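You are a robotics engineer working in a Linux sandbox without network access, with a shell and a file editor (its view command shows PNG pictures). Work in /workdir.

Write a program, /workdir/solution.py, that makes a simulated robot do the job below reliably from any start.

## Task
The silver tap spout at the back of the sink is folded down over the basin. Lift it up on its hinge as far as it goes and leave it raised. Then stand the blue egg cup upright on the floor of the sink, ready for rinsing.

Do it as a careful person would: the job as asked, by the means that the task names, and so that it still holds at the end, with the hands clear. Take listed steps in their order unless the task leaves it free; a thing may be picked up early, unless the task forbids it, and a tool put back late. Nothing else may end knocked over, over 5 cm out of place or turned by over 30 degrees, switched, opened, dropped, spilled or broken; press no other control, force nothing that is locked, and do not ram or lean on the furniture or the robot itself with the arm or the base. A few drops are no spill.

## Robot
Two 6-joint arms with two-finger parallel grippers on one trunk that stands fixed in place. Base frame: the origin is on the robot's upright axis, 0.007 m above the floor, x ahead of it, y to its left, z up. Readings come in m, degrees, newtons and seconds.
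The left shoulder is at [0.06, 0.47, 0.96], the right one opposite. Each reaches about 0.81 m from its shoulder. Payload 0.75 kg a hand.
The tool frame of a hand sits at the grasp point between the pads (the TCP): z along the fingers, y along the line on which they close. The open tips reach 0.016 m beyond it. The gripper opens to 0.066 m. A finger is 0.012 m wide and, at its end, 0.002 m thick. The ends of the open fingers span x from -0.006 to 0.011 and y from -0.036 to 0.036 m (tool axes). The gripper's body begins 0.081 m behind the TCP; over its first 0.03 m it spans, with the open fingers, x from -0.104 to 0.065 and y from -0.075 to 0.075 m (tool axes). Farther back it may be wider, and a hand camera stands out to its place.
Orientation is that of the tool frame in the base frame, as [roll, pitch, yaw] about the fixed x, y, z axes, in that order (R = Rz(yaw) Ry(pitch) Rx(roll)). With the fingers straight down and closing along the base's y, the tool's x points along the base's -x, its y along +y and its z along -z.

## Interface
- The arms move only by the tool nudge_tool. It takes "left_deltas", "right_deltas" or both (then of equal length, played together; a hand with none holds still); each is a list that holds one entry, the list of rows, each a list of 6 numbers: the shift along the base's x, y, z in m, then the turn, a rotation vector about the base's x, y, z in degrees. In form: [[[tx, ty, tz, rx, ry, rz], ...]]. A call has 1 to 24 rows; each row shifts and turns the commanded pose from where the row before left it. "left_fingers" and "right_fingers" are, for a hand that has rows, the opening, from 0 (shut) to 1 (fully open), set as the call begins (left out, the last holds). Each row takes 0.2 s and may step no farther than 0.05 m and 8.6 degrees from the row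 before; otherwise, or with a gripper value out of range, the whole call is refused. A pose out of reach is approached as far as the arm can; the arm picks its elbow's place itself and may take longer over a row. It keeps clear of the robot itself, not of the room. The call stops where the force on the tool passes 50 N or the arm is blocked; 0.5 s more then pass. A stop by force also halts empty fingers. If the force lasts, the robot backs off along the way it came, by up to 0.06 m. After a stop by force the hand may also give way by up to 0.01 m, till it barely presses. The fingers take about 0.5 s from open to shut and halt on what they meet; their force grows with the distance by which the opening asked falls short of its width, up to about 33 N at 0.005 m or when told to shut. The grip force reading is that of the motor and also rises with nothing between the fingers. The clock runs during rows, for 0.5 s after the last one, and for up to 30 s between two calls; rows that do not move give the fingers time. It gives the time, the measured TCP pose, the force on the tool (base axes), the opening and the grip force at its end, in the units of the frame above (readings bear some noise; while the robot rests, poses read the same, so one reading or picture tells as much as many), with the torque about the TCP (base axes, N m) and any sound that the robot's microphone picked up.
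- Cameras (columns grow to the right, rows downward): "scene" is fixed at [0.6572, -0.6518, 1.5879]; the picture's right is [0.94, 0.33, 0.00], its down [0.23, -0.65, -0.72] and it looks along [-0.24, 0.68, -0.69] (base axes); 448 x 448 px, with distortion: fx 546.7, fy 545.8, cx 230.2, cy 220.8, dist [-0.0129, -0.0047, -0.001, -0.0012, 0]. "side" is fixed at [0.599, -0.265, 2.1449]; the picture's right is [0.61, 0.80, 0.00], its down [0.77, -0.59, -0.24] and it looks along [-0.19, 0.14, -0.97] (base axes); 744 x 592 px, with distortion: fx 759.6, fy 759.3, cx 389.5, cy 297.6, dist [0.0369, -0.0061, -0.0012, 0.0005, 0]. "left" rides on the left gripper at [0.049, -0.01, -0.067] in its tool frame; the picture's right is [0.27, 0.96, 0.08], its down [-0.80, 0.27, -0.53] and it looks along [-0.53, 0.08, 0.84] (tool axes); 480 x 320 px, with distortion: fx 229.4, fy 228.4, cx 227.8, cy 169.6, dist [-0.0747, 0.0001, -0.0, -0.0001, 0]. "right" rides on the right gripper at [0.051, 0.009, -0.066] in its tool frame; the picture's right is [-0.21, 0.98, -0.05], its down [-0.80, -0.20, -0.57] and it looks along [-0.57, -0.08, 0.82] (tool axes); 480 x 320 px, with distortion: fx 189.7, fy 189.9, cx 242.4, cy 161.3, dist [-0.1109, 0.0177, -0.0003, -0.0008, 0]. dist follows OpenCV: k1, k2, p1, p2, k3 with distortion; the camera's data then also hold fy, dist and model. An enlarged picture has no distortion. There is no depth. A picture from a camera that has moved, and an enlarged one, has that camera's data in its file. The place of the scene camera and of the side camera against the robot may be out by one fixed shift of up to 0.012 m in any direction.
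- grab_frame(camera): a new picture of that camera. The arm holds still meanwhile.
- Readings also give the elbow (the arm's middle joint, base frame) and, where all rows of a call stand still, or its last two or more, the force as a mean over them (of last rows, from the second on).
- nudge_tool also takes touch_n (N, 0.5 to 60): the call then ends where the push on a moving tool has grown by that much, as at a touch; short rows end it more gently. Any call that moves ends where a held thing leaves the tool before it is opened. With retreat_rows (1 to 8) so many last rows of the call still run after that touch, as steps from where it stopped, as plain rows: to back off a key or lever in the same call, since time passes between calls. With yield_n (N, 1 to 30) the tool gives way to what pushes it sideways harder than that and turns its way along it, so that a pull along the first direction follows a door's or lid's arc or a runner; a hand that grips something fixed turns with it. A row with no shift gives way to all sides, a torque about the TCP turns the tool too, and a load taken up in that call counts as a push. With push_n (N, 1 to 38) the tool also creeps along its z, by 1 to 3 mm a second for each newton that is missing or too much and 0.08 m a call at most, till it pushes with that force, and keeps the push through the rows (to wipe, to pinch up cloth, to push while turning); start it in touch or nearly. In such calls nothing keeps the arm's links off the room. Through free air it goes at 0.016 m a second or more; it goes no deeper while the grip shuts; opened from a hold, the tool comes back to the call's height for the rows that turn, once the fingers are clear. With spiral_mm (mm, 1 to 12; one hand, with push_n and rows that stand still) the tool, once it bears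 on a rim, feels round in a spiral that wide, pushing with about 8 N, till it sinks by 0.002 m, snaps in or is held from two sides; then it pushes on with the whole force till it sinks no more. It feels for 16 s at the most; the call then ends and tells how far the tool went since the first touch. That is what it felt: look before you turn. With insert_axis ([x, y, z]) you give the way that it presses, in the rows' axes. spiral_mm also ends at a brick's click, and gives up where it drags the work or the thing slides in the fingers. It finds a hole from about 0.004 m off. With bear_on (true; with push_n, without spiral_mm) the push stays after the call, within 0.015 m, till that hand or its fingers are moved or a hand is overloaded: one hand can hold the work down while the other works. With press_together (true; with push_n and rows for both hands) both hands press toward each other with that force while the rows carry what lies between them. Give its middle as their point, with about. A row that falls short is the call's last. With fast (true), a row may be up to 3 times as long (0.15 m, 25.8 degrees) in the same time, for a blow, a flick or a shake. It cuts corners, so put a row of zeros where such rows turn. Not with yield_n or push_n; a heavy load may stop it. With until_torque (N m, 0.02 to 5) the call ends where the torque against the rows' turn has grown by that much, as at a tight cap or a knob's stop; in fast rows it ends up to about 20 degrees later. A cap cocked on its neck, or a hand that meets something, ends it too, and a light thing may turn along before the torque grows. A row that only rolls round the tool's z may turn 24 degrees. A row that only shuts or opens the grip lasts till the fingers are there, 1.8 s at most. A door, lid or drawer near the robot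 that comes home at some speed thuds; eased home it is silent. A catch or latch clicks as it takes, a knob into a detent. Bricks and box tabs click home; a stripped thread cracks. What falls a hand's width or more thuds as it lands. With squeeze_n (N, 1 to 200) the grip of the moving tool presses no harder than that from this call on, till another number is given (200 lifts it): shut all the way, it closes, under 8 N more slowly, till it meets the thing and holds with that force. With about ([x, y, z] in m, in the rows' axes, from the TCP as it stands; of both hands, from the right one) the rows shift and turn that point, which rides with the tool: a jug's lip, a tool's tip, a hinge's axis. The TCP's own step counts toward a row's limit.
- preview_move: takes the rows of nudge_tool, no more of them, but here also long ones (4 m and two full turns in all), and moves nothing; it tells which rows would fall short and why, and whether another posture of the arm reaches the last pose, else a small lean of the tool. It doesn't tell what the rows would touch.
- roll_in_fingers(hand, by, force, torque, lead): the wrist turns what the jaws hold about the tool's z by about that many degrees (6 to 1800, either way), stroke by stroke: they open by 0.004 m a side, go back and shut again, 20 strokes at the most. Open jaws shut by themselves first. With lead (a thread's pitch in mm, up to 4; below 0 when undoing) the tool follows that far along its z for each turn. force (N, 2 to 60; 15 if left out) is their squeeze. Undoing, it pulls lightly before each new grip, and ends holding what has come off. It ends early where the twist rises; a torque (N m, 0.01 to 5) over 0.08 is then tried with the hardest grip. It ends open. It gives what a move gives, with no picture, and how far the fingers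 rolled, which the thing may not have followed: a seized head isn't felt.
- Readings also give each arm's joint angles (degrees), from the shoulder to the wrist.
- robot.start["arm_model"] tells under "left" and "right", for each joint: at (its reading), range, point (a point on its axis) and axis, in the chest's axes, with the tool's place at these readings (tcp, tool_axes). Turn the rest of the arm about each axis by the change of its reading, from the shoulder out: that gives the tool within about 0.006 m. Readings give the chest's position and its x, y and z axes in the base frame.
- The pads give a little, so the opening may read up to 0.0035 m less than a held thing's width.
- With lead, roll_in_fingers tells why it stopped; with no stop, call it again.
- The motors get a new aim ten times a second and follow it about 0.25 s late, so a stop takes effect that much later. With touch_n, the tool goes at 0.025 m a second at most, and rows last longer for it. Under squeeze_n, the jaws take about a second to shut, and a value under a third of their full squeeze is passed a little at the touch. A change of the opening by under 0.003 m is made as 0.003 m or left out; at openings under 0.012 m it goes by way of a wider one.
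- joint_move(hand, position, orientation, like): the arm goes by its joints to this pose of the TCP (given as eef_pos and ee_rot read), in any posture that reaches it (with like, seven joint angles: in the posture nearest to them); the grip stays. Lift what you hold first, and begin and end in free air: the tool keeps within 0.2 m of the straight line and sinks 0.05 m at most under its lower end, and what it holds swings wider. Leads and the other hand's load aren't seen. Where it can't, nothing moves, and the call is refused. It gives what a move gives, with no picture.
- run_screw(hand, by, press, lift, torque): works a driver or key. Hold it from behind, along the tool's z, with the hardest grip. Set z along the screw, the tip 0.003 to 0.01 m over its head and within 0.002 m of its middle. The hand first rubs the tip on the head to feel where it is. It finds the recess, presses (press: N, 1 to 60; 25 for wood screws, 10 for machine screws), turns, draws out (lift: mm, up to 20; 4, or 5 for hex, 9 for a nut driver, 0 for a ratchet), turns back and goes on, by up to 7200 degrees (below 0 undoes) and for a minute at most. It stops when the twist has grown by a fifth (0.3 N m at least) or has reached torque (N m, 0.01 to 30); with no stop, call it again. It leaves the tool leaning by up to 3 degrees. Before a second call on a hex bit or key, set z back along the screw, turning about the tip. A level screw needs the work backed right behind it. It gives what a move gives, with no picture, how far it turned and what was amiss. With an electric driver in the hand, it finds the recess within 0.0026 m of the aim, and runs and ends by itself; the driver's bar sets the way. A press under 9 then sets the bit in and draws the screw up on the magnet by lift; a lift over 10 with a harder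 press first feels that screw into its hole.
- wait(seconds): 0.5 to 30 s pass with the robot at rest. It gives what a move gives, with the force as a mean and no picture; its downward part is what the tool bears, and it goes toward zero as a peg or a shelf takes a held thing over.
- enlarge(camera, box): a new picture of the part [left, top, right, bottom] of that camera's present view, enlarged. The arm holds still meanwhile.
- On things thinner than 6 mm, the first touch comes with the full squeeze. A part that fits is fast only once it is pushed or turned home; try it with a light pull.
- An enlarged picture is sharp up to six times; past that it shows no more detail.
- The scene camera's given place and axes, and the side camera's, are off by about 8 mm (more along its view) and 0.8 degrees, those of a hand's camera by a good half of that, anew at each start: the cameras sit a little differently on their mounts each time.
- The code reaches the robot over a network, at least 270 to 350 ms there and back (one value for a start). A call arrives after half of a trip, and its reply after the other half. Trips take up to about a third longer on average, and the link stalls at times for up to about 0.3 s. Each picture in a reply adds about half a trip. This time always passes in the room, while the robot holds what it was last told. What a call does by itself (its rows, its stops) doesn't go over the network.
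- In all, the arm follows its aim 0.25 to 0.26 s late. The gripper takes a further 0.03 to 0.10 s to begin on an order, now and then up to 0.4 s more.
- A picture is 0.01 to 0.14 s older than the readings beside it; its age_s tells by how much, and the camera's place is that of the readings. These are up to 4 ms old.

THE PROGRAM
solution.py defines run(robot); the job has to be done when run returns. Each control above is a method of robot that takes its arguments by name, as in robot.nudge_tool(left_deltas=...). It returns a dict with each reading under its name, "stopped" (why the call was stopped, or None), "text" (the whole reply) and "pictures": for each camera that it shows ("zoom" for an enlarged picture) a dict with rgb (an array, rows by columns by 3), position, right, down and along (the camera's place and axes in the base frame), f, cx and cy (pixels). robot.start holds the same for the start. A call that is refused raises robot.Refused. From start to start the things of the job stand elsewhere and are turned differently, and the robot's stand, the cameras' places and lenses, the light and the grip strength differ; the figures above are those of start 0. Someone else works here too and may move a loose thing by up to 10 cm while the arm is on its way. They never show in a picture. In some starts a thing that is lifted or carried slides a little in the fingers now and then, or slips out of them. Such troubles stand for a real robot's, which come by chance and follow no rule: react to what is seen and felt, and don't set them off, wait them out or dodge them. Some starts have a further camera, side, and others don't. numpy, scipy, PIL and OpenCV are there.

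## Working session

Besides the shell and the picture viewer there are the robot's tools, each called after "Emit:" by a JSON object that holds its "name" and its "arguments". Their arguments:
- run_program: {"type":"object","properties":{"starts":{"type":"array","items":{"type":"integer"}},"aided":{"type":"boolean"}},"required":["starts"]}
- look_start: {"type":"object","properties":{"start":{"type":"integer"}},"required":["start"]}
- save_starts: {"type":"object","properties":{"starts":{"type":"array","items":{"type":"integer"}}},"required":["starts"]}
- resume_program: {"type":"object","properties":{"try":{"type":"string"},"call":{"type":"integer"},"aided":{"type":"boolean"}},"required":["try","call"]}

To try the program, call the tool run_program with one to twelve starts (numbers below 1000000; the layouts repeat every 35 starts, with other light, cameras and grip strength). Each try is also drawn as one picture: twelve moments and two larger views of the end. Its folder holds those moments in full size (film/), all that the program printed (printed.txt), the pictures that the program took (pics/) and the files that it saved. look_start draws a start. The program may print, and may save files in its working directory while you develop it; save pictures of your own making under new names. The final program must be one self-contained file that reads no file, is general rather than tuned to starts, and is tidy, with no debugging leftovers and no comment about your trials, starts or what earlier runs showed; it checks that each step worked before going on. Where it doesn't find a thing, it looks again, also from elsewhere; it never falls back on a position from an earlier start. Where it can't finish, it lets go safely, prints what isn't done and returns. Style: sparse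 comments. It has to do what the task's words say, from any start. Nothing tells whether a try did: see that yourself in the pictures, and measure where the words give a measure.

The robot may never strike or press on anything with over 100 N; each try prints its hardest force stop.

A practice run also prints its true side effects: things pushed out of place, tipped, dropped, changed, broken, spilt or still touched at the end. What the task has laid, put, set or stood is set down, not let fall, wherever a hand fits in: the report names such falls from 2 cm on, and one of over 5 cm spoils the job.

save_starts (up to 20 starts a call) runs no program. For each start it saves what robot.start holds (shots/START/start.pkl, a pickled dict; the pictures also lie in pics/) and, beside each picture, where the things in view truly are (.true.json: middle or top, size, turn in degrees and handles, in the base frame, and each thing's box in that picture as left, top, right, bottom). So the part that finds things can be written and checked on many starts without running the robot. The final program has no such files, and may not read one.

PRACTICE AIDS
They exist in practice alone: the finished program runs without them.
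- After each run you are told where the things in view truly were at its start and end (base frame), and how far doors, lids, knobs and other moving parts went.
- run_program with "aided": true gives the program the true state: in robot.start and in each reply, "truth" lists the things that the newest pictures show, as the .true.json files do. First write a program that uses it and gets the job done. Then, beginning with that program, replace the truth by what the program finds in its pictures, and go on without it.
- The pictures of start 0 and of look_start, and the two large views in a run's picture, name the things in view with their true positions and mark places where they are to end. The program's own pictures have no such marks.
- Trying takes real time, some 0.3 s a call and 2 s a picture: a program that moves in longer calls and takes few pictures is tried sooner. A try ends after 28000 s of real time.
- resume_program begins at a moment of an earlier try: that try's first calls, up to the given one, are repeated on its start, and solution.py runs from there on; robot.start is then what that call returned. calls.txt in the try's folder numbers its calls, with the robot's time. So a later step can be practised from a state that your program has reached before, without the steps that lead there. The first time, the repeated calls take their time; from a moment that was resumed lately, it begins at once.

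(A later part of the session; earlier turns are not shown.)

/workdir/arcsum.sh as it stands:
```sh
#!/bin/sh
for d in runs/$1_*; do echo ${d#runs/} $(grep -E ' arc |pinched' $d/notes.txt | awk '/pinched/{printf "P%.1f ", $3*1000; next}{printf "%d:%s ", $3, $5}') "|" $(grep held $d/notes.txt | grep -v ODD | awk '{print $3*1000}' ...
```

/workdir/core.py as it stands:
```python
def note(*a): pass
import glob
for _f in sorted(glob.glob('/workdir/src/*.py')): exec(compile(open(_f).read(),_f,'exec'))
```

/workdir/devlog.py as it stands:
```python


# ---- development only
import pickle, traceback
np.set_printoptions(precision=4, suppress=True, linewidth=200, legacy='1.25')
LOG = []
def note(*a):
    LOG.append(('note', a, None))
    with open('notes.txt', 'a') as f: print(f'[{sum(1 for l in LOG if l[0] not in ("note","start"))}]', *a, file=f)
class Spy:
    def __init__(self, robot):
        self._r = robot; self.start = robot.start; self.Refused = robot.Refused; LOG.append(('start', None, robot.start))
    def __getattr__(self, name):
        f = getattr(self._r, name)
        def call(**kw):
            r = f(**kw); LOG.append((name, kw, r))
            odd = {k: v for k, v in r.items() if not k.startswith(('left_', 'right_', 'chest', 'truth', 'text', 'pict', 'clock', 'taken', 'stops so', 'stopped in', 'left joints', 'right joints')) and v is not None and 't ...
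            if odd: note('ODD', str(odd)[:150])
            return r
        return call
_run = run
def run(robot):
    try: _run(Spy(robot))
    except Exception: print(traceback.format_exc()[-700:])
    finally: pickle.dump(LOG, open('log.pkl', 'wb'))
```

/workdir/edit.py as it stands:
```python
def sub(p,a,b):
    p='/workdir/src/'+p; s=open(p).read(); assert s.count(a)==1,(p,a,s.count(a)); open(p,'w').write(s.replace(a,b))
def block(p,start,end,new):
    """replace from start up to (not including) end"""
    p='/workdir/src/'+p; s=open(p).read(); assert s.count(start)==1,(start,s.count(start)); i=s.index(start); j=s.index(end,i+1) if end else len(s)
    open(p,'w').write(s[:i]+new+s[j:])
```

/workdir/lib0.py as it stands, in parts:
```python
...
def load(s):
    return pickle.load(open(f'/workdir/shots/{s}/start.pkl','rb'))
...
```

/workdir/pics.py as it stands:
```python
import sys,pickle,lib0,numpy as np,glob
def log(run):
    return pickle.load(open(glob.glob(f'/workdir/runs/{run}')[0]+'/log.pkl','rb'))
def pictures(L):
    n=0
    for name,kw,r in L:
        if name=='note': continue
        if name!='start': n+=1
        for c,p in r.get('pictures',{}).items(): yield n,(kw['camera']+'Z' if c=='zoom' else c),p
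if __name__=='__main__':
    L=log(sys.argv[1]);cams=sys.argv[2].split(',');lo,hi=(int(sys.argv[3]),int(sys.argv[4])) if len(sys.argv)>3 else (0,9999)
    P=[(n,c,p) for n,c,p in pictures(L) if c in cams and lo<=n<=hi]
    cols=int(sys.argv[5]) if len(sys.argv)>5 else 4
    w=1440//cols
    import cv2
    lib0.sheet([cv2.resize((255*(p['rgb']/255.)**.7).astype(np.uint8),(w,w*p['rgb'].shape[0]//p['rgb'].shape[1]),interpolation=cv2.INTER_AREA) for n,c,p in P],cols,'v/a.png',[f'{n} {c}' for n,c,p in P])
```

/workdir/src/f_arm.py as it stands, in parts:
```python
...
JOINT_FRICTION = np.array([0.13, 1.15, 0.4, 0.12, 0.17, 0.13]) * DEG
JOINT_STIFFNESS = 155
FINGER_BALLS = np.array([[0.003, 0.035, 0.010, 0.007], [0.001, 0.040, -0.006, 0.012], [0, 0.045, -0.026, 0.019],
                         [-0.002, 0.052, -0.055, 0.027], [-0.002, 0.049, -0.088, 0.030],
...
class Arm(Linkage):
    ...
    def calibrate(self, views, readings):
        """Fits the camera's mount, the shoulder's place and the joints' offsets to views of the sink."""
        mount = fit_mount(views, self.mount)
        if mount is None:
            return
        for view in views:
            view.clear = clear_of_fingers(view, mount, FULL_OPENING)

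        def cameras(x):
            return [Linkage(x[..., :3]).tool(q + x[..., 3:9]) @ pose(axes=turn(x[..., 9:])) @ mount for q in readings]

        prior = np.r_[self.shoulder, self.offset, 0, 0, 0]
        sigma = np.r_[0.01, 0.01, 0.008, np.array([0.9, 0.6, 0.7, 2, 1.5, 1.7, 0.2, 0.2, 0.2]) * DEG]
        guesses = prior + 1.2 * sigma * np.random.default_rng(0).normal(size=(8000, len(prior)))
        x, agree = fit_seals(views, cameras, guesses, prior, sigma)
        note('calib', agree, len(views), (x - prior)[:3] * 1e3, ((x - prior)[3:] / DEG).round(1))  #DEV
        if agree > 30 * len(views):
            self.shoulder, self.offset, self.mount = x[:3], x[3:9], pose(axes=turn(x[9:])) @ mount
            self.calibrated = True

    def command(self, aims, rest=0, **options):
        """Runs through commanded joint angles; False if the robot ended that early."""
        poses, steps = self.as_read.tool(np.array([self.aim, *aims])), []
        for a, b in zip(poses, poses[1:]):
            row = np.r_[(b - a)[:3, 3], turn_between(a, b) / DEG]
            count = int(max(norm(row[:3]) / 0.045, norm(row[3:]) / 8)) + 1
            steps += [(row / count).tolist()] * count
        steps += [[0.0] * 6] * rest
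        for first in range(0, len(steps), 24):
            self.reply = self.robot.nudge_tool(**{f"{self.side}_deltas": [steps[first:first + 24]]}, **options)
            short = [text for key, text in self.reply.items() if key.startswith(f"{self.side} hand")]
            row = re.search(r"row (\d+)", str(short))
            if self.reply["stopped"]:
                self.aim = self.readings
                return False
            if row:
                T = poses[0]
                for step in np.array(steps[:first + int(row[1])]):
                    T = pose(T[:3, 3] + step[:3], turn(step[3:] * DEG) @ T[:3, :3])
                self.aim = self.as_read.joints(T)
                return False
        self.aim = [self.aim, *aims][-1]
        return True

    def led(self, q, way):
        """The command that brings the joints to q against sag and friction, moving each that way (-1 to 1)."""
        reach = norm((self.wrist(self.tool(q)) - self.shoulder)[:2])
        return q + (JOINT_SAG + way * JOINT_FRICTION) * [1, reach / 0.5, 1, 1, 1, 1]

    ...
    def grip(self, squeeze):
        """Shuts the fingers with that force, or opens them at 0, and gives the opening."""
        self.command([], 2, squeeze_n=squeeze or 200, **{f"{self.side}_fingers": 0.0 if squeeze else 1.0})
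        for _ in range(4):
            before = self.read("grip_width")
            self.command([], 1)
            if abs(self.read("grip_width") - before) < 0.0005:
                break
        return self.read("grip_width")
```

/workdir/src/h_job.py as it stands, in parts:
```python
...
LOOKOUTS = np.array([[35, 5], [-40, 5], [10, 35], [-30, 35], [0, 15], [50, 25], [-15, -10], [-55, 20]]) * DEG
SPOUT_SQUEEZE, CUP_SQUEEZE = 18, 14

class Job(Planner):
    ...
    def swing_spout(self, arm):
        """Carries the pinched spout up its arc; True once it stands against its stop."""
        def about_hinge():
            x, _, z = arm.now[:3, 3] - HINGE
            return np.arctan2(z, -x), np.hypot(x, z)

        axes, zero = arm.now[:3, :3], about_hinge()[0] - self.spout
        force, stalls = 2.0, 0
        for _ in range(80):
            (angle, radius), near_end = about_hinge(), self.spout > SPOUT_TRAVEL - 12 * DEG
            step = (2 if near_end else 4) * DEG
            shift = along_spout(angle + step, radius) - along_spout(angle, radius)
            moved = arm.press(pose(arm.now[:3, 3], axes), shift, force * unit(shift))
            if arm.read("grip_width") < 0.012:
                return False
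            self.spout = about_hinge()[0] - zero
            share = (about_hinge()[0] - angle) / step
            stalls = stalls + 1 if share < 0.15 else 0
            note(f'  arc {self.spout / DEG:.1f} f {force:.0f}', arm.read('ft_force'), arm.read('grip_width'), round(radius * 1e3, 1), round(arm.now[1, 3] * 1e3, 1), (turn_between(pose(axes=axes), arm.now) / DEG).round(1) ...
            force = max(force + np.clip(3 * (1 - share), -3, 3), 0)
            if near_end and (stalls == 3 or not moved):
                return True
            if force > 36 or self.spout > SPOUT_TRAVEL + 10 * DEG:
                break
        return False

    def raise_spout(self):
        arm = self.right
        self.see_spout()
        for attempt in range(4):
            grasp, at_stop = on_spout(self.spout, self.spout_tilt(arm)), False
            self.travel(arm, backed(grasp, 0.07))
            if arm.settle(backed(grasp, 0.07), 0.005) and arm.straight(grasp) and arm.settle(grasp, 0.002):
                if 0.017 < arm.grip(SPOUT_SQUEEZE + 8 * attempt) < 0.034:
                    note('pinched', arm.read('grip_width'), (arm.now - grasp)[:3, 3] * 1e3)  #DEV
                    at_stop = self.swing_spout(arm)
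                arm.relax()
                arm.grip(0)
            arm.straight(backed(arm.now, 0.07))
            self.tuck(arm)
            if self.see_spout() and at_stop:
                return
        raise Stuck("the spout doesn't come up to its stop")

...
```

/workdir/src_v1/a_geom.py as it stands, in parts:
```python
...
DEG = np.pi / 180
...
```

View /workdir/start0/pics/000_scene.png

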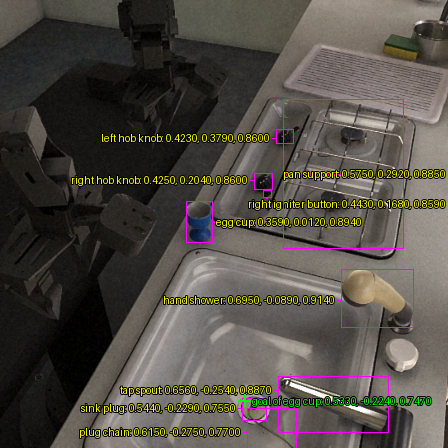

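```bash
cd /workdir && ls runs | tail -8; ./arcsum.sh 012; cut -c1-190 runs/012_start22/notes.txt | grep -v "route\|spout margins" | head -130
```

```text
010_start22
010_start23
010_start24
011_start22
012_start20
012_start21
012_start22
012_start7
012_start20 P24.4 2:2 7:3 11:2 15:2 19:2 23:2 27:3 31:2 34:3 37:3 40:4 42:5 43:5 45:6 45:6 45:9 | 43.2 43.2 43.2
[35] ODD {'stopped': 'stopped in row 2 (right hand): the force on the tool passed its limit at 50 N (the readi
012_start21 P24.5 0:2 0:5 0:8 1:11 3:13 6:14 12:15 17:14 24:13 29:11 36:10 40:8 43:8 44:6 44:7 | 40.3 40 40
[34] ODD {'stopped': 'stopped in row 2 (right hand): the force on the tool passed its limit at 50 N (the readi
012_start22 P25.8 0:2 0:5 0:8 0:11 0:14 2:16 10:18 P25.8 3:2 3:5 3:8 4:11 5:13 7:15 11:17 20:17 30:14 38:11 42:8 44:7 47:7 49:6 50:6 50:8 | 44.9 44.9 44.9
[27] ODD {'stopped': 'stopped in row 2 (right hand): the arm was blocked (hand on something outside); the comm
[28] ODD {'stopped': 'stopped in row 4 (right hand): the arm was blocked (hand on something outside); the comm
[29] ODD {'stopped': 'stopped in row 4 (right hand): the held thing left the tool; the commanded pose is now t
[50] ODD {'stopped': 'stopped in row 2 (right hand): the arm was blocked (hand on something outside); the comm
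[51] ODD {'stopped': 'stopped in row 4 (right hand): the arm was blocked (hand on something outside); the comm
[59] ODD {'stopped': 'stopped in row 2 (right hand): the force on the tool passed its limit at 50 N (the readi
012_start7 P23.5 0:2 0:5 0:8 1:11 2:13 2:15 5:18 13:19 23:16 33:13 41:10 42:8 45:8 47:7 48:7 | 41.5 41.5 41.5
[26] ODD {'stopped': 'stopped in row 2 (right hand): the arm was blocked (hand on something outside); the comm
[27] ODD {'stopped': 'stopped in row 4 (right hand): the arm was blocked (hand on something outside); the comm
[28] ODD {'stopped': 'stopped in row 4 (right hand): the arm was blocked (hand on something outside); the comm
[34] ODD {'stopped': 'stopped in row 2 (right hand): the force on the tool passed its limit at 50 N (the readi
[4] cup afar 0.92 [-0.1631  0.2574  0.1451] [-0. -0.  1.] 0.053015689455891406 0.06166276574003644
[5]    move l 22 [-0.3355  0.575   0.3656] err [ 1.1 -1.3 -3. ] [0.4 0.4 0. ] q [  1. -42. 113.   0. 109.  -1.]
[6]    move r 18 [-0.2197 -0.12    0.2384] err [ 0.3 -0.  -1.6] [-0.3 -0.1 -0.1] q [ 42.   2. 102.   3.  73. -37.]
[8]    move r 16 [-0.1396 -0.0001  0.2392] err [ 0.4 -0.1 -0.8] [-0.   0.2  0.3] q [49. 30. 60. -3. 86. 41.]
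[10]    move r 12 [-0.2198  0.1982  0.2381] err [ 0.2 -1.8 -1.9] [-0.1  0.1 -0.3] q [ 63.  34.  60.   9.  52. -15.]
[12]    move r 13 [-0.2202  0.162   0.2409] err [-0.2  2.   0.9] [-0.3 -0.   0.2] q [ 71.  30.  66. -24.  57.  45.]
[13] calib 343 4 [0.6191 1.5537 5.8694] [ 1.1 -0.2  0.4 -2.8  0.1  2.2  0.1  0.3  0. ]
[15]   spout views [(0, 0.4, 0.5), (-4, 0.46, 0.22)] 0 0.066
[15] spout seen 0.0 2
[16]    move r 18 [ 0.0214 -0.0303  0.158 ] err [ 1.2  1.1 -0.1] [ 0.1 -0.2 -0. ] q [  46.   41.   90. -107.   47.  130.]
[17]    move r 7 [ 0.0868 -0.0331  0.1376] err [-1.1 -1.7 -2.3] [-0.1 -0.1  0.2] q [  41.   50.   75. -107.   40.  125.]
[18]    move r 1 [ 0.0863 -0.0303  0.1394] err [-1.6  1.1 -0.6] [-0.   0.2  0.1] q [  41.   50.   74. -105.   40.  123.]
[19]    move r 1 [ 0.0885 -0.032   0.1408] err [ 0.6 -0.6  0.8] [ 0.1  0.  -0.1] q [  41.   50.   74. -105.   40.  123.]
[21] pinched 0.0258 [-0.0728  2.6068  0.5042]
[22]   arc 0.2 f 2 [  6.3   6.5 -14.6] 0.0258 129.2 -29.0 [-0.2  0.6 -0. ]
[23]   arc 0.2 f 5 [ -4.   -1.8 -17.8] 0.0258 129.5 -29.0 [-0.3  0.9 -0. ]
[24]   arc 0.2 f 8 [ -4.7   0.  -20.9] 0.0258 129.6 -28.9 [-0.3  1.  -0.1]
[25]   arc 0.4 f 11 [ -7.7  -3.9 -23.3] 0.0258 129.5 -28.9 [ 0.1  1.  -0.2]
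[26]   arc 0.9 f 14 [ -7.8  -3.6 -28. ] 0.0261 129.5 -28.7 [ 0.7  0.9 -0.6]
[27] ODD {'stopped': 'stopped in row 2 (right hand): the arm was blocked (hand on something outside); the commanded pose is now the measured one'}
[27]   arc 2.8 f 16 [-3.7 -2.9  0.9] 0.0264 129.3 -29.0 [ 1.4  0.6 -0.8]
[28] ODD {'stopped': 'stopped in row 4 (right hand): the arm was blocked (hand on something outside); the commanded pose is now the measured one'}
[28]   arc 10.9 f 18 [ 5.2  2.8 -0.3] 0.0264 126.5 -30.2 [ 1.8 -0.6 -1.5]
[29] ODD {'stopped': 'stopped in row 4 (right hand): the held thing left the tool; the commanded pose is now the measured one'}
[33]    move r 7 [ 0.0429 -0.0286  0.2117] err [ 1.6 -0.  15.4] [ 1.  -1.1 -0. ] q [  45.   38.   85. -104.   44.  125.]
[35]    move r 32 [-0.4142 -0.2696  0.3761] err [-0.9  1.   1.6] [ 0.1 -0.5  0.3] q [ 48. -42. 112.   2. 109.  -2.]
[37]   spout views [(3, 0.36, 0.5), (-2, 0.46, 0.22)] 3 0.089
[37] spout seen 3.0 2
[39]    move r 32 [ 0.0193 -0.0303  0.1656] err [-1.1  1.1  0.5] [0.4 0.1 0.1] q [  46.   39.   90. -106.   46.  129.]
[40]    move r 8 [ 0.0874 -0.0334  0.1441] err [-0.6 -2.  -2.8] [-0.2  0.2 -0.1] q [  41.   50.   74. -105.   40.  123.]
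[41]    move r 1 [ 0.089  -0.0325  0.1471] err [ 1.  -1.1  0.1] [-0.2  0.2 -0.3] q [  41.   50.   73. -104.   40.  121.]
[43] pinched 0.0258 [0.169  2.6584 1.08  ]
[44]   arc 3.1 f 2 [  1.4   6.3 -14.5] 0.0258 129.0 -28.8 [0.  0.5 0.2]
[45]   arc 3.2 f 5 [ -8.2  -5.2 -16.7] 0.0258 128.9 -28.9 [-0.   0.8  0.1]
[46]   arc 3.6 f 8 [-13.   -4.8 -19.4] 0.0258 128.9 -28.7 [ 0.7  1.1 -0.4]
[47]   arc 4.2 f 11 [-20.5 -11.  -19.6] 0.0258 128.8 -28.7 [ 1.3  1.  -0.7]
[48]   arc 5.6 f 13 [-11.8  -2.5 -25.4] 0.0258 128.4 -28.7 [ 1.5  0.7 -1. ]
[49]   arc 7.2 f 15 [-15.5  -5.5 -28.5] 0.0261 127.6 -28.9 [ 1.6  0.3 -1. ]
[50] ODD {'stopped': 'stopped in row 2 (right hand): the arm was blocked (hand on something outside); the commanded pose is now the measured one'}
[50]   arc 11.4 f 17 [-0.6  1.1  0.2] 0.0261 125.7 -29.2 [ 1.6 -0.1 -1.2]
[51] ODD {'stopped': 'stopped in row 4 (right hand): the arm was blocked (hand on something outside); the commanded pose is now the measured one'}
[51]   arc 20.1 f 17 [5.5 4.8 0.3] 0.0261 121.6 -29.6 [ 1.6 -1.1 -1.5]
[52]   arc 30.1 f 14 [ -2.7   5.1 -27.5] 0.0264 117.8 -30.0 [ 1.8 -0.8 -1.4]
[53]   arc 38.1 f 11 [-24.3 -13.4 -12.1] 0.0264 115.4 -30.5 [ 1.4 -0.3 -0.6]
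[54]   arc 42.6 f 8 [-32.1 -19.8 -10.2] 0.0264 115.3 -30.2 [ 0.9  0.5 -0.3]
[55]   arc 44.9 f 7 [-34.5 -19.5  -9.2] 0.0267 115.5 -30.3 [ 1.   0.4 -0.3]
[56]   arc 47.5 f 7 [-34.7 -21.   -8.2] 0.0267 115.4 -30.3 [ 0.7  0.7 -0.2]
[57]   arc 49.3 f 6 [-36.1 -20.6  -6.8] 0.0267 115.1 -30.3 [ 0.8  0.5 -0.4]
[58]   arc 50.3 f 6 [-41.1 -24.   -5.5] 0.0267 115.0 -30.1 [ 0.7  0.7 -0.3]
[59] ODD {'stopped': 'stopped in row 2 (right hand): the force on the tool passed its limit at 50 N (the readings are from after the stop); the commanded pose 
[59]   arc 50.6 f 8 [4.9 3.5 0.1] 0.0267 115.0 -30.1 [ 0.5  0.8 -0.3]
[63]    move r 8 [ 0.0772 -0.03    0.2675] err [ 0.4  0.5 19. ] [ 1.  -1.6  0.3] q [ 42.  36.  74. -90.  38. 104.]
[65]    move r 32 [-0.4146 -0.2688  0.3766] err [-1.3  1.8  2.1] [-0.  -0.2  0.1] q [ 48. -42. 112.   3. 109.  -1.]
[67]   spout views [(51, 0.52, 0.5), (53, 0.31, 0.22)] 51 0.266
[67] spout seen 51.0 2
[71] cup afar 0.92 [-0.1631  0.2575  0.145 ] [-0. -0.  1.] 0.05303834814848231 0.061722504239023326
[71] grasp 0.78 [ 0.5   0.58 -0.64]
[73]    move r 27 [-0.201   0.2071  0.2106] err [ 2.3 -3.8 -2.4] [-0.3  0.4 -0.4] q [ 67.  33.  75. -28.  26.  37.]
[74] cup near (0.89, array([-0.1623,  0.2566,  0.1484]), array([0.02, 0.01, 1.  ]), array([ 0.7, -0.8,  3.3]))
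[75]    move r 5 [-0.1862  0.2307  0.1936] err [-1.2  0.2 -0.2] [ 0.1 -0.2 -0. ] q [ 67.  39.  68. -26.  27.  35.]
[76] cup near (0.91, array([-0.162 ,  0.2566,  0.1484]), array([0.03, 0.03, 1.  ]), array([ 0.3, -0. ,  0. ]))
[77]    move r 7 [-0.1599  0.2605  0.1614] err [-0.4  1.  -0.4] [0.  0.1 0.1] q [ 66.  51.  53. -21.  29.  28.]
[78] cup near (0.89, array([-0.1636,  0.2554,  0.1505]), array([0.03, 0.03, 1.  ]), array([-1.6, -1.3,  2.1]))
[79]    move r 1 [-0.16    0.258   0.1673] err [ 1.2 -0.2  3.4] [-0.  -0.1  0.1] q [ 66.  50.  54. -21.  30.  28.]
[80]    move r 1 [-0.1634  0.2594  0.159 ] err [-2.2  1.1 -4.9] [-0.4  0.1 -0. ] q [ 66.  50.  54. -22.  29.  30.]
[81]    move r 1 [-0.1586  0.2585  0.1629] err [ 2.6  0.3 -1. ] [ 0.3 -0.  -0. ] q [ 65.  50.  54. -21.  29.  29.]
[82]    move r 1 [-0.1619  0.2569  0.1654] err [-0.8 -1.4  1.4] [ 0.1 -0.1 -0.2] q [ 66.  49.  55. -22.  29.  30.]
[83]    move r 1 [-0.1635  0.2586  0.1647] err [-2.4  0.4  0.7] [0.1 0.3 0.4] q [ 66.  49.  54. -21.  29.  28.]
[84]    move r 1 [-0.161   0.2584  0.1648] err [0.1 0.2 0.9] [-0.4  0.1 -0.2] q [ 66.  50.  53. -21.  30.  29.]
[87]    move r 4 [-0.16    0.259   0.1913] err [-0.3  0.7 -1.8] [ 0.2 -0.   0.2] q [ 66.  49.  51. -20.  33.  26.]
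[88] held 0.0449 (0.95, array([14.2,  0.3,  6. ]), 52, -0.03)
[88] stand 0.86 [0.0281 0.0601 0.0472] [ 0.72  0.11 -0.68]
[89]    move r 22 [0.031  0.0592 0.0848] err [ 3.  -0.9  2.5] [-0.2 -0.1  0. ] q [ 47.  55.  57. -45.  37.  66.]
[90] held 0.0449 (0.95, array([14.3,  0.5,  5.3]), 51, -0.02)
[91]    move r 5 [0.0269 0.0596 0.0582] err [-1.2 -0.5 -0. ] [ 0.  -0.3 -0.3] q [ 47.  57.  59. -49.  35.  72.]
[92] held 0.0449 (0.95, array([14.1,  0.5,  5.7]), 51, -0.01)
[93]   lower 8.6 [-15.5 -15.9   6.1]
[94]   lower 5.6 [-11.7 -13.4   6.6]
[95]   lower 4.2 [-10.1 -10.4   7. ]
[96]   lower 2.3 [-11.3 -13.2   7.6]
[97]   lower 2.3 [-14.4 -15.7   9.4]
[98]   lower 2.2 [-13.4 -14.2   9.9]
[99]   lower 1.8 [-10.2  -9.4   9.9]
[103]    move r 11 [-0.0215  0.0536  0.0935] err [ 0.5 -1.4 -1.4] [-0.2  0.4  0.1] q [ 51.  46.  74. -56.  34.  81.]
[104] cup near (0.9, array([0.0261, 0.0641, 0.0315]), array([ 0.02, -0.  ,  1.  ]), array([ 2. ,  0.6, -2.2]))
[106]    move r 28 [-0.411  -0.2681  0.377 ] err [2.3 2.5 2.6] [ 0.5 -0.3 -0.7] q [ 47. -41. 112.   3. 109.  -2.]
```

```bash
cd /workdir && cat dev.py && cat > t.py <<'E'
from dev import *
import glob,os
for d in sorted(glob.glob('runs/0[01][0-9]_*')):
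    r=os.path.basename(d)
    if not os.path.exists(d+'/log.pkl'): continue
    try: L=log(r)
    except Exception as e: continue
    C=[l for l in L if l[0]=='nudge_tool']
    for i,l in enumerate(C):
        if l[2]['stopped']:
            print(r,l[2]['stopped'][30:62],l[2]['right_ft_force'],l[2]['right_torque'])
E
python3 t.py; grep -h " arc \|ODD" runs/012_start20/notes.txt runs/012_start21/notes.txt| cut -c1-110
```

```text
from core import *
import lib0,pickle,sys,time,glob
from pics import log,pictures
poses=np.load('/workdir/poses.npy')
gam=lambda i:(255*(i/255.)**.7).astype(np.uint8)
def readT(d,side): return pose(d[side+'_eef_pos'],Rotation.from_euler('xyz',d[side+'_ee_rot'],degrees=True).as_matrix())
def shots(L):
    """n -> (camera, View, last readings, truth dict so far)"""
    n=0;last=None;T={};out={}
    for name,kw,r in L:
        if name=='note': continue
        if name!='start': n+=1
        if 'right_eef_pos' in r: last=r
        T={**T,**{t['name']:t for t in r.get('truth',[])}}
        for c,p in r.get('pictures',{}).items(): out[n if n else c]=((kw['camera'] if c=='zoom' else c),View(p),last,T)
    return out
def sinkT(T): return pose(T['sink']['top'],turn(Z*(T['sink']['yaw']+90)*DEG))
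def dots(im,uv,k=1,c=(255,0,0),r=1):
    for u in uv: cv2.circle(im,tuple(int(round(((x+.5)*k-.5)*16)) for x in np.clip(u,-3000,3000)),int(r*16),c,-1,cv2.LINE_AA,4)
def big(v,k): return cv2.resize(gam(v.rgb),None,fx=k,fy=k,interpolation=cv2.INTER_CUBIC)
006_start0  the force on the tool passed it [-5.2, -0.5, 1.7] [0.03, 0.19, -0.02]
006_start0  the force on the tool passed it [-6.5, 1.1, 4.6] [-0.08, 0.07, -0.14]
006_start0  the force on the tool passed it [-6.4, 0.0, 4.4] [0.13, -0.01, 0.14]
006_start0  the force on the tool passed it [-4.9, 1.1, 4.3] [0.06, -0.03, 0.02]
006_start0  the force on the tool passed it [-1.4, 1.7, 4.9] [0.05, -0.01, -0.06]
006_start0  the force on the tool passed it [1.3, 3.6, 4.7] [-0.1, 0.26, -0.34]
006_start0  the force on the tool passed it [0.0, 2.7, 5.8] [-0.03, 0.04, -0.16]
006_start0  the force on the tool passed it [3.8, 2.5, 6.1] [-0.14, 0.19, -0.29]
006_start0  the held thing left the tool; t [2.6, 0.0, -1.0] [0.14, 0.14, 0.14]
006_start0  the held thing left the tool; t [0.8, 0.5, 0.0] [-0.19, -0.14, -0.07]
009_start1  the force on the tool passed it [14.8, 12.4, 6.1] [-0.28, 0.6, -0.57]
009_start11  the held thing left the tool; t [-9.4, -5.1, -1.8] [-0.01, 0.02, 0.06]
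009_start11  the held thing left the tool; t [5.1, 4.9, 0.5] [0.05, 0.04, 0.18]
009_start7  the arm was blocked (hand on so [-4.3, -3.5, -0.3] [0.0, -0.16, -0.09]
010_start20  the held thing left the tool; t [-6.4, -6.9, -2.8] [-0.03, -0.16, 0.12]
010_start21  the arm was blocked (hand on so [0.4, 0.2, 0.4] [0.06, -0.01, 0.35]
011_start22  the held thing left the tool; t [-2.5, -2.0, 0.3] [-0.01, 0.0, 0.16]
011_start22  the force on the tool passed it [4.5, 3.4, -1.9] [-0.18, -0.09, -0.61]
012_start20  the force on the tool passed it [-5.8, -4.1, -0.5] [-0.23, -0.21, -0.09]
012_start21  the force on the tool passed it [-2.8, 0.6, 2.6] [0.13, -0.02, 0.34]
012_start22  the arm was blocked (hand on so [-3.7, -2.9, 0.9] [0.05, 0.06, 0.2]
012_start22  the arm was blocked (hand on so [5.2, 2.8, -0.3] [-0.07, 0.11, 0.32]
012_start22  the held thing left the tool; t [5.3, 2.8, 0.2] [0.03, 0.08, 0.11]
012_start22  the arm was blocked (hand on so [-0.6, 1.1, 0.2] [0.0, 0.1, 0.28]
012_start22  the arm was blocked (hand on so [5.5, 4.8, 0.3] [-0.02, 0.13, 0.28]
012_start22  the force on the tool passed it [4.9, 3.5, 0.1] [0.09, 0.06, 0.14]
012_start7  the arm was blocked (hand on so [-4.6, -3.4, -0.2] [0.18, -0.09, 0.24]
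012_start7  the arm was blocked (hand on so [-4.3, -2.9, 1.2] [0.13, -0.08, 0.17]
012_start7  the arm was blocked (hand on so [-0.2, -0.1, 0.7] [0.05, -0.15, 0.23]
012_start7  the force on the tool passed it [-1.7, -2.5, 0.0] [-0.07, 0.03, -0.05]
[20]   arc 2.5 f 2 [ -3.9  -2.2 -12.1] 0.0244 129.1 -29.9 [ 0.1  0.6 -0.2]
[21]   arc 7.8 f 3 [-2.3  1.9 -8.2] 0.0241 129.0 -30.1 [ 0.2  0.1 -0.4]
[22]   arc 11.4 f 2 [ -3.9  -0.1 -10.5] 0.0241 128.6 -30.2 [ 0.2  0.  -0.2]
[23]   arc 15.8 f 2 [ -4.3  -2.7 -10.2] 0.0241 128.7 -30.5 [ 0.3  0.2 -0. ]
[24]   arc 19.6 f 2 [ -3.   -2.2 -10.5] 0.0241 128.7 -30.4 [ 0.4  0.2 -0. ]
[25]   arc 23.0 f 2 [ -4.5  -2.8 -11.1] 0.0241 128.6 -30.3 [ 0.5  0.5 -0.1]
[26]   arc 27.5 f 3 [ -3.   -2.3 -12.1] 0.0241 128.1 -30.8 [ 0.3  0.  -0.2]
[27]   arc 31.1 f 2 [-15.9 -13.8  -5.8] 0.024 128.4 -30.8 [ 0.1  0.3 -0.2]
[28]   arc 34.2 f 3 [-17.1 -14.7  -5.2] 0.0238 128.5 -30.7 [-0.   0.7 -0. ]
[29]   arc 37.1 f 3 [-20.1 -13.8  -6.6] 0.0238 128.4 -30.8 [ 0.2  0.6 -0.1]
[30]   arc 40.6 f 4 [-20.3 -16.2  -6.3] 0.0238 128.2 -31.0 [ 0.6  0.4 -0.2]
[31]   arc 42.4 f 5 [-21.9 -15.4  -7.2] 0.0241 128.2 -30.9 [ 0.6  0.5 -0.2]
[32]   arc 43.7 f 5 [-20.7 -15.9  -9.7] 0.0241 128.0 -31.0 [ 0.5  0.7 -0.1]
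[33]   arc 45.8 f 6 [-22.  -17.1  -9.5] 0.0237 128.0 -31.2 [0.3 0.4 0. ]
[34]   arc 45.9 f 6 [-37.3 -25.3  -9.4] 0.0229 128.0 -31.1 [-0.6  0.9  0.1]
[35] ODD {'stopped': 'stopped in row 2 (right hand): the force on the tool passed its limit at 50 N (the readi
[35]   arc 45.9 f 9 [-5.8 -4.1 -0.5] 0.0226 127.7 -31.1 [-0.8  1.4 -0.4]
[20]   arc 0.1 f 2 [  1.2   1.2 -14.3] 0.0245 130.6 -29.6 [-0.4  0.6 -0.1]
[21]   arc 0.1 f 5 [ -6.7  -2.2 -15.7] 0.0245 130.7 -29.6 [-0.2  0.7  0. ]
[22]   arc 0.6 f 8 [ -1.    1.8 -19.4] 0.0245 130.4 -29.1 [ 0.3  0.5 -0.1]
[23]   arc 1.6 f 11 [ -4.6   0.4 -20.9] 0.0245 129.6 -29.4 [ 0.4  0.4 -0.4]
[24]   arc 3.4 f 13 [ -2.3   3.4 -24.4] 0.0241 128.5 -29.8 [ 0.5  0.1 -0.2]
[25]   arc 6.6 f 14 [  3.9   7.5 -27.9] 0.0241 126.3 -29.6 [ 0.4 -0.3 -0.7]
[26]   arc 12.0 f 15 [  4.5   7.  -28.6] 0.0241 122.8 -30.2 [ 0.5 -0.9 -0.7]
[27]   arc 17.6 f 14 [  5.1   8.6 -27.5] 0.0238 118.2 -30.7 [ 0.8 -1.2 -0.7]
[28]   arc 24.2 f 13 [  6.6   7.1 -24.3] 0.023 114.6 -31.3 [ 0.5 -0.8 -0.4]
[29]   arc 29.0 f 11 [-15.5  -0.6 -13.2] 0.0234 112.3 -31.3 [ 1.5 -0.4 -0.6]
[30]   arc 36.4 f 10 [-16.4  -7.7  -7.2] 0.0238 111.9 -32.2 [ 0.2 -0.5  0.1]
[31]   arc 40.5 f 8 [-19.7 -10.   -5.5] 0.0238 113.3 -32.0 [ 0.4 -0.1  0.2]
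[32]   arc 43.6 f 8 [-21.9 -11.4  -4.7] 0.0234 113.0 -32.2 [ 0.1 -0.3  0.3]
[33]   arc 44.7 f 6 [-34.5 -16.9  -0.9] 0.0234 112.7 -32.3 [0.1 0.2 0. ]
[34] ODD {'stopped': 'stopped in row 2 (right hand): the force on the tool passed its limit at 50 N (the readi
[34]   arc 44.8 f 7 [-2.8  0.6  2.6] 0.0234 111.9 -32.0 [ 0.2  0.7 -0.3]
```

```bash
cd /workdir && cat lib0.py | head -30; ls shots/0 shots/0/pics runs/012_start22; python3 - <<'E'
import json,glob
for s in range(35):
    f=glob.glob(f'/workdir/shots/{s}/pics/*side*.true.json')[0]
    T=json.load(open(f)); T=T if isinstance(T,list) else T.get('things',T)
    t=[x for x in T if 'spout' in x['name']]
    if s in (0,7): print(s,t)
E
```

```text
import pickle, json, glob, numpy as np, cv2
def load(s):
    return pickle.load(open(f'/workdir/shots/{s}/start.pkl','rb'))
def truth(s):
    T={}
    for f in glob.glob(f'/workdir/shots/{s}/pics/*.true.json'):
        for t in json.load(open(f))['things']:
            T[t['name']]=t
    return T
def sheet(ims, cols, path, labels=None, size=None):
    if size: ims=[cv2.resize(i,size,interpolation=cv2.INTER_AREA if size[0]<i.shape[1] else cv2.INTER_CUBIC) for i in ims]
    h=max(i.shape[0] for i in ims); w=max(i.shape[1] for i in ims)
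    rows=(len(ims)+cols-1)//cols
    S=np.zeros((rows*h,cols*w,3),np.uint8)
    for n,i in enumerate(ims):
        i=np.ascontiguousarray(i).copy()
        if labels is not None: cv2.putText(i,str(labels[n]),(4,16),0,0.55,(255,255,0),1,cv2.LINE_AA)
        S[n//cols*h:n//cols*h+i.shape[0],n%cols*w:n%cols*w+i.shape[1]]=i
    cv2.imwrite(path,S[...,::-1])
def Rz(a):
    c,s=np.cos(a),np.sin(a); return np.array([[c,-s,0],[s,c,0],[0,0,1.]])
def proj(pic,P):
    P=np.asarray(P,float)
    R=np.array([pic['right'],pic['down'],pic['along']])
    q=(P-np.array(pic['position']))@R.T
    x=q[...,0]/q[...,2];y=q[...,1]/q[...,2]
    k1,k2,p1,p2,k3=pic.get('dist',[0]*5)
    r2=x*x+y*y;k=1+k1*r2+k2*r2*r2+k3*r2**3
    xd=x*k+2*p1*x*y+p2*(r2+2*x*x);yd=y*k+p1*(r2+2*y*y)+2*p2*x*y
    return np.stack([pic['f']*xd+pic['cx'],pic.get('fy',pic['f'])*yd+pic['cy']],-1)
runs/012_start22:
calls.txt
film
film.png
log.pkl
notes.txt
pics
printed.txt
solution.py

shots/0:
pics
start.pkl

shots/0/pics:
000_left.json
000_left.png
000_left.true.json
000_right.json
000_right.png
000_right.true.json
000_scene.json
000_scene.png
000_scene.true.json
000_side.json
000_side.png
000_side.true.json
0 [{'name': 'tap spout', 'centre': [0.656, -0.254, 0.887], 'handles': [[0.65, -0.254, 0.887]], 'moves': 'turns', 'axis': [0.01, -1.0, 0.0], 'pivot': [0.75, -0.277, 0.888], 'now': 52.0, 'shut_open': [0.0, 52.0], 'box': [390, 474, 453, 563]}]
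7 [{'name': 'tap spout', 'centre': [0.653, -0.201, 0.898], 'handles': [[0.647, -0.201, 0.898]], 'moves': 'turns', 'axis': [-0.02, -1.0, 0.0], 'pivot': [0.746, -0.227, 0.899], 'now': 52.0, 'shut_open': [0.0, 52.0], 'box': [346, 462, 387, 577]}]
```

```bash
cd /workdir && ./arcsum.sh 009 | cut -c1-200; ./arcsum.sh 010 | cut -c1-200; cat runs/012_start22/printed.txt | head -40
```

```text
009_start1 P23.0 0:0 0:7 0:12 1:13 4:14 6:13 9:12 13:13 18:14 21:13 26:13 30:13 35:19 38:22 42:27 43:27 44:30 46:30 46:32 48:32 48:-15 | 43.7 43.7 43.7
[42] ODD {'stopped': 'stopped in row 2 (right hand): the force on the tool passed its limit at 50 N (the readi
009_start10 P23.5 1:2 1:5 1:10 2:14 4:14 8:14 10:13 13:13 18:13 23:11 27:11 31:11 35:15 39:20 43:23 45:21 47:22 47:27 48:34 | 44.3 44.3 44.3
009_start11 P24.6 0:3 0:8 0:11 2:12 4:12 7:13 10:13 13:14 17:14 22:12 26:12 31:12 36:5 39:20 P26.2 50:3 51:14 51:30 | 43.5 43.5 43.5
[38] ODD {'stopped': 'stopped in row 2 (right hand): the held thing left the tool; the commanded pose is now t
[39] ODD {'stopped': 'stopped in row 1 (right hand): the held thing left the tool; the commanded pose is now t
009_start14 P23.8 0:8 3:15 7:16 10:14 14:14 18:14 22:13 26:12 30:13 34:13 38:12 43:15 44:17 45:18 46:18 47:22 47:27 47:33 | 47 47 47
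009_start2 P23.8 0:7 1:7 1:15 3:16 5:18 8:18 10:18 13:18 17:17 22:17 26:18 32:18 39:24 39:25 41:25 42:27 43:27 44:28 45:28 46:30 47:30 48:31 50:32 50:37 50:44 | 40.7 39.8 39.8
009_start26 P23.8 0:10 4:16 6:15 10:13 13:12 18:11 22:9 26:8 30:8 34:10 39:11 40:12 41:13 42:14 44:16 45:16 46:17 47:17 48:19 48:27 48:35 | 44.6 44.6 44.6
009_start4 P24.4 1:2 1:6 1:12 2:15 4:14 7:14 11:14 16:12 20:11 24:13 29:13 34:15 38:20 42:24 43:25 44:26 45:28 47:30 47:42 | 45.5 44.9 44.9
009_start5 P23.8 0:0 0:5 0:11 1:13 4:14 6:14 9:14 12:13 15:13 19:12 24:12 29:8 32:12 36:17 41:16 42:20 43:20 45:21 46:21 46:26 46:34 | 41.6 41.6 41.6
009_start6 P24.7 0:7 2:13 5:13 9:12 13:12 17:12 22:12 27:12 32:15 37:19 41:23 42:25 43:26 44:25 46:28 47:31 47:38 | 43.9 43.9 43.9
009_start7 P23.8 0:3 0:9 0:12 0:15 1:17 2:21 2:23 3:25 4:26 5:28 6:1 P22.8 6:4 6:8 6:11 7:14 8:16 9:18 11:19 17:16 22:16 28:17 34:20 38:27 42:29 44:32 45:32 46:33 47:35 | 42 42 42
[30] ODD {'stopped': 'stopped in row 2 (right hand): the arm was blocked (hand on something outside); the comm
009_start8 P25.8 0:6 1:15 4:14 6:14 9:14 12:13 18:13 22:11 26:10 31:11 35:14 39:16 40:17 41:17 43:19 44:19 45:22 45:32 | 44.8 44.8 44.8
009_start9 P25.5 0:0 0:4 0:7 1:12 3:13 6:13 9:12 14:12 19:12 23:11 28:12 33:12 36:17 41:18 42:19 44:19 45:20 45:29 | 42.5 42.5 42.5
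010_start12 P24.3 0:0 0:6 1:11 2:13 2:16 3:17 5:18 14:12 18:13 21:15 26:13 31:13 35:19 38:23 42:26 43:28 44:29 45:29 46:32 47:34 | 43.3 43.2 43.2
010_start13 P25.7 0:2 0:6 0:11 1:13 3:12 7:13 10:13 14:14 19:13 24:12 29:11 33:13 36:15 42:19 43:21 44:22 44:28 44:32 | 44.5 44.5 44.5
010_start15 P25.3 0:6 2:14 4:13 7:14 12:13 17:12 22:12 27:13 31:13 36:17 41:21 42:22 43:23 44:22 45:23 46:25 46:31 | 41.3 41 41
010_start16 P23.3 0:2 0:5 0:10 1:12 3:14 5:16 8:15 11:15 14:13 19:14 23:12 29:14 35:20 39:24 40:25 41:24 42:28 43:27 43:28 44:29 45:30 47:32 48:32 48:34 | 41.8 42.2 42.2 42.2
010_start17 P23.8 0:0 0:8 0:12 1:14 4:13 7:13 10:14 14:13 19:12 24:11 29:12 34:15 39:19 41:17 42:20 43:21 43:22 44:22 45:23 46:23 46:29 46:36 | 40.6 39.4 39.4 39.4
010_start18 P26.2 1:6 1:8 4:14 6:13 9:13 12:14 17:13 21:14 26:12 31:13 35:16 39:21 40:22 41:23 42:23 43:25 44:24 45:24 46:27 46:27 47:37 | 43.2 42.2 42.2
010_start19 P24.9 0:6 1:13 4:13 7:13 11:14 16:13 21:10 25:14 30:13 34:19 38:22 42:25 44:22 44:23 46:25 46:31 46:36 | 44.4 44.4 44.4
010_start20 P24.9 0:2 0:7 0:11 2:13 4:12 8:12 12:13 16:11 20:11 24:12 28:11 35:10 41:6 P26.6 48:17 49:18 50:21 50:26 50:29 | 43 43 43
[34] ODD {'stopped': 'stopped in row 2 (right hand): the held thing left the tool; the commanded pose is now t
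010_start21 P25.6 0:2 0:6 0:12 0:15 2:16 4:17 4:19 4:21 4:23 5:24 6:26 7:27 10:-0 P26.3 15:3 15:6 17:12 23:12 29:12 34:12 38:16 43:18 44:19 45:20 46:19 47:20 48:21 49:21 50:23 51:23 52:32 | 40 40 40
[34] ODD {'stopped': 'stopped in row 2 (right hand): the arm was blocked (hand on something outside); the comm
010_start22 P25.2 0:4 0:9 0:15 0:19 0:23 P25.5 0:1 0:8 0:11 0:15 0:20 0:23 0:27 P24.6 0:2 0:7 0:14 0:17 0:22 0:25 P24.4 0:-1 0:5 0:10 0:14 0:18 0:21 0:26 |
010_start23 P23.8 0:3 0:7 0:11 1:13 4:14 6:15 9:15 14:13 17:12 21:13 26:13 29:14 36:5 39:21 40:23 41:21 41:23 42:25 43:26 44:26 45:28 46:29 47:32 47:38 | 42.5 42.5 42.5
010_start24 P23.6 0:0 0:6 1:11 2:13 5:14 8:13 11:12 15:12 19:13 23:12 28:11 34:16 39:11 40:21 40:20 41:23 42:23 43:23 44:25 45:25 46:26 47:27 47:30 47:35 | 43.8 45.2 45.2 45.2
Done: the spout is raised and the egg cup stands in the sink.
```

```bash
cd /workdir && cat > t.py <<'E'
from edit import *
sub('f_arm.py',"""                self.aim = self.readings
""","""                self.aim = self.led(self.readings, 0)
""")
sub('f_arm.py',"JOINT_STIFFNESS = 155\n","JOINT_STIFFNESS = np.array([155, 155, 155, 60, 60, 60])\n")
sub('h_job.py',"arm.grip(SPOUT_SQUEEZE + 8 * attempt)","arm.grip(SPOUT_SQUEEZE)")
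sub('h_job.py',"SPOUT_SQUEEZE, CUP_SQUEEZE = 18, 14","SPOUT_SQUEEZE, CUP_SQUEEZE = 40, 14")
sub('h_job.py',"        for attempt in range(4):\n            grasp, at_stop","        for _ in range(4):\n            grasp, at_stop")
sub('h_job.py',"step = (2 if near_end else 4) * DEG","step = (1.5 if near_end else 4) * DEG")
sub('h_job.py',"if near_end and (stalls == 3 or not moved):","if near_end and (stalls == 2 or not moved):")
sub('h_job.py',"/ DEG).round(1))  #DEV\n            force","/ DEG).round(1), true_spout(self.robot))  #DEV\n            force")
E
python3 t.py; cat >> devlog.py <<'E'
def true_spout(robot):
    if 'truth' not in robot.start: return ''
    return [round(52 - t['now'], 1) for t in robot.grab_frame(camera='right')['truth'] if t['name'] == 'tap spout']
E
./build.sh dev
```

```text
1190 solution.py
```

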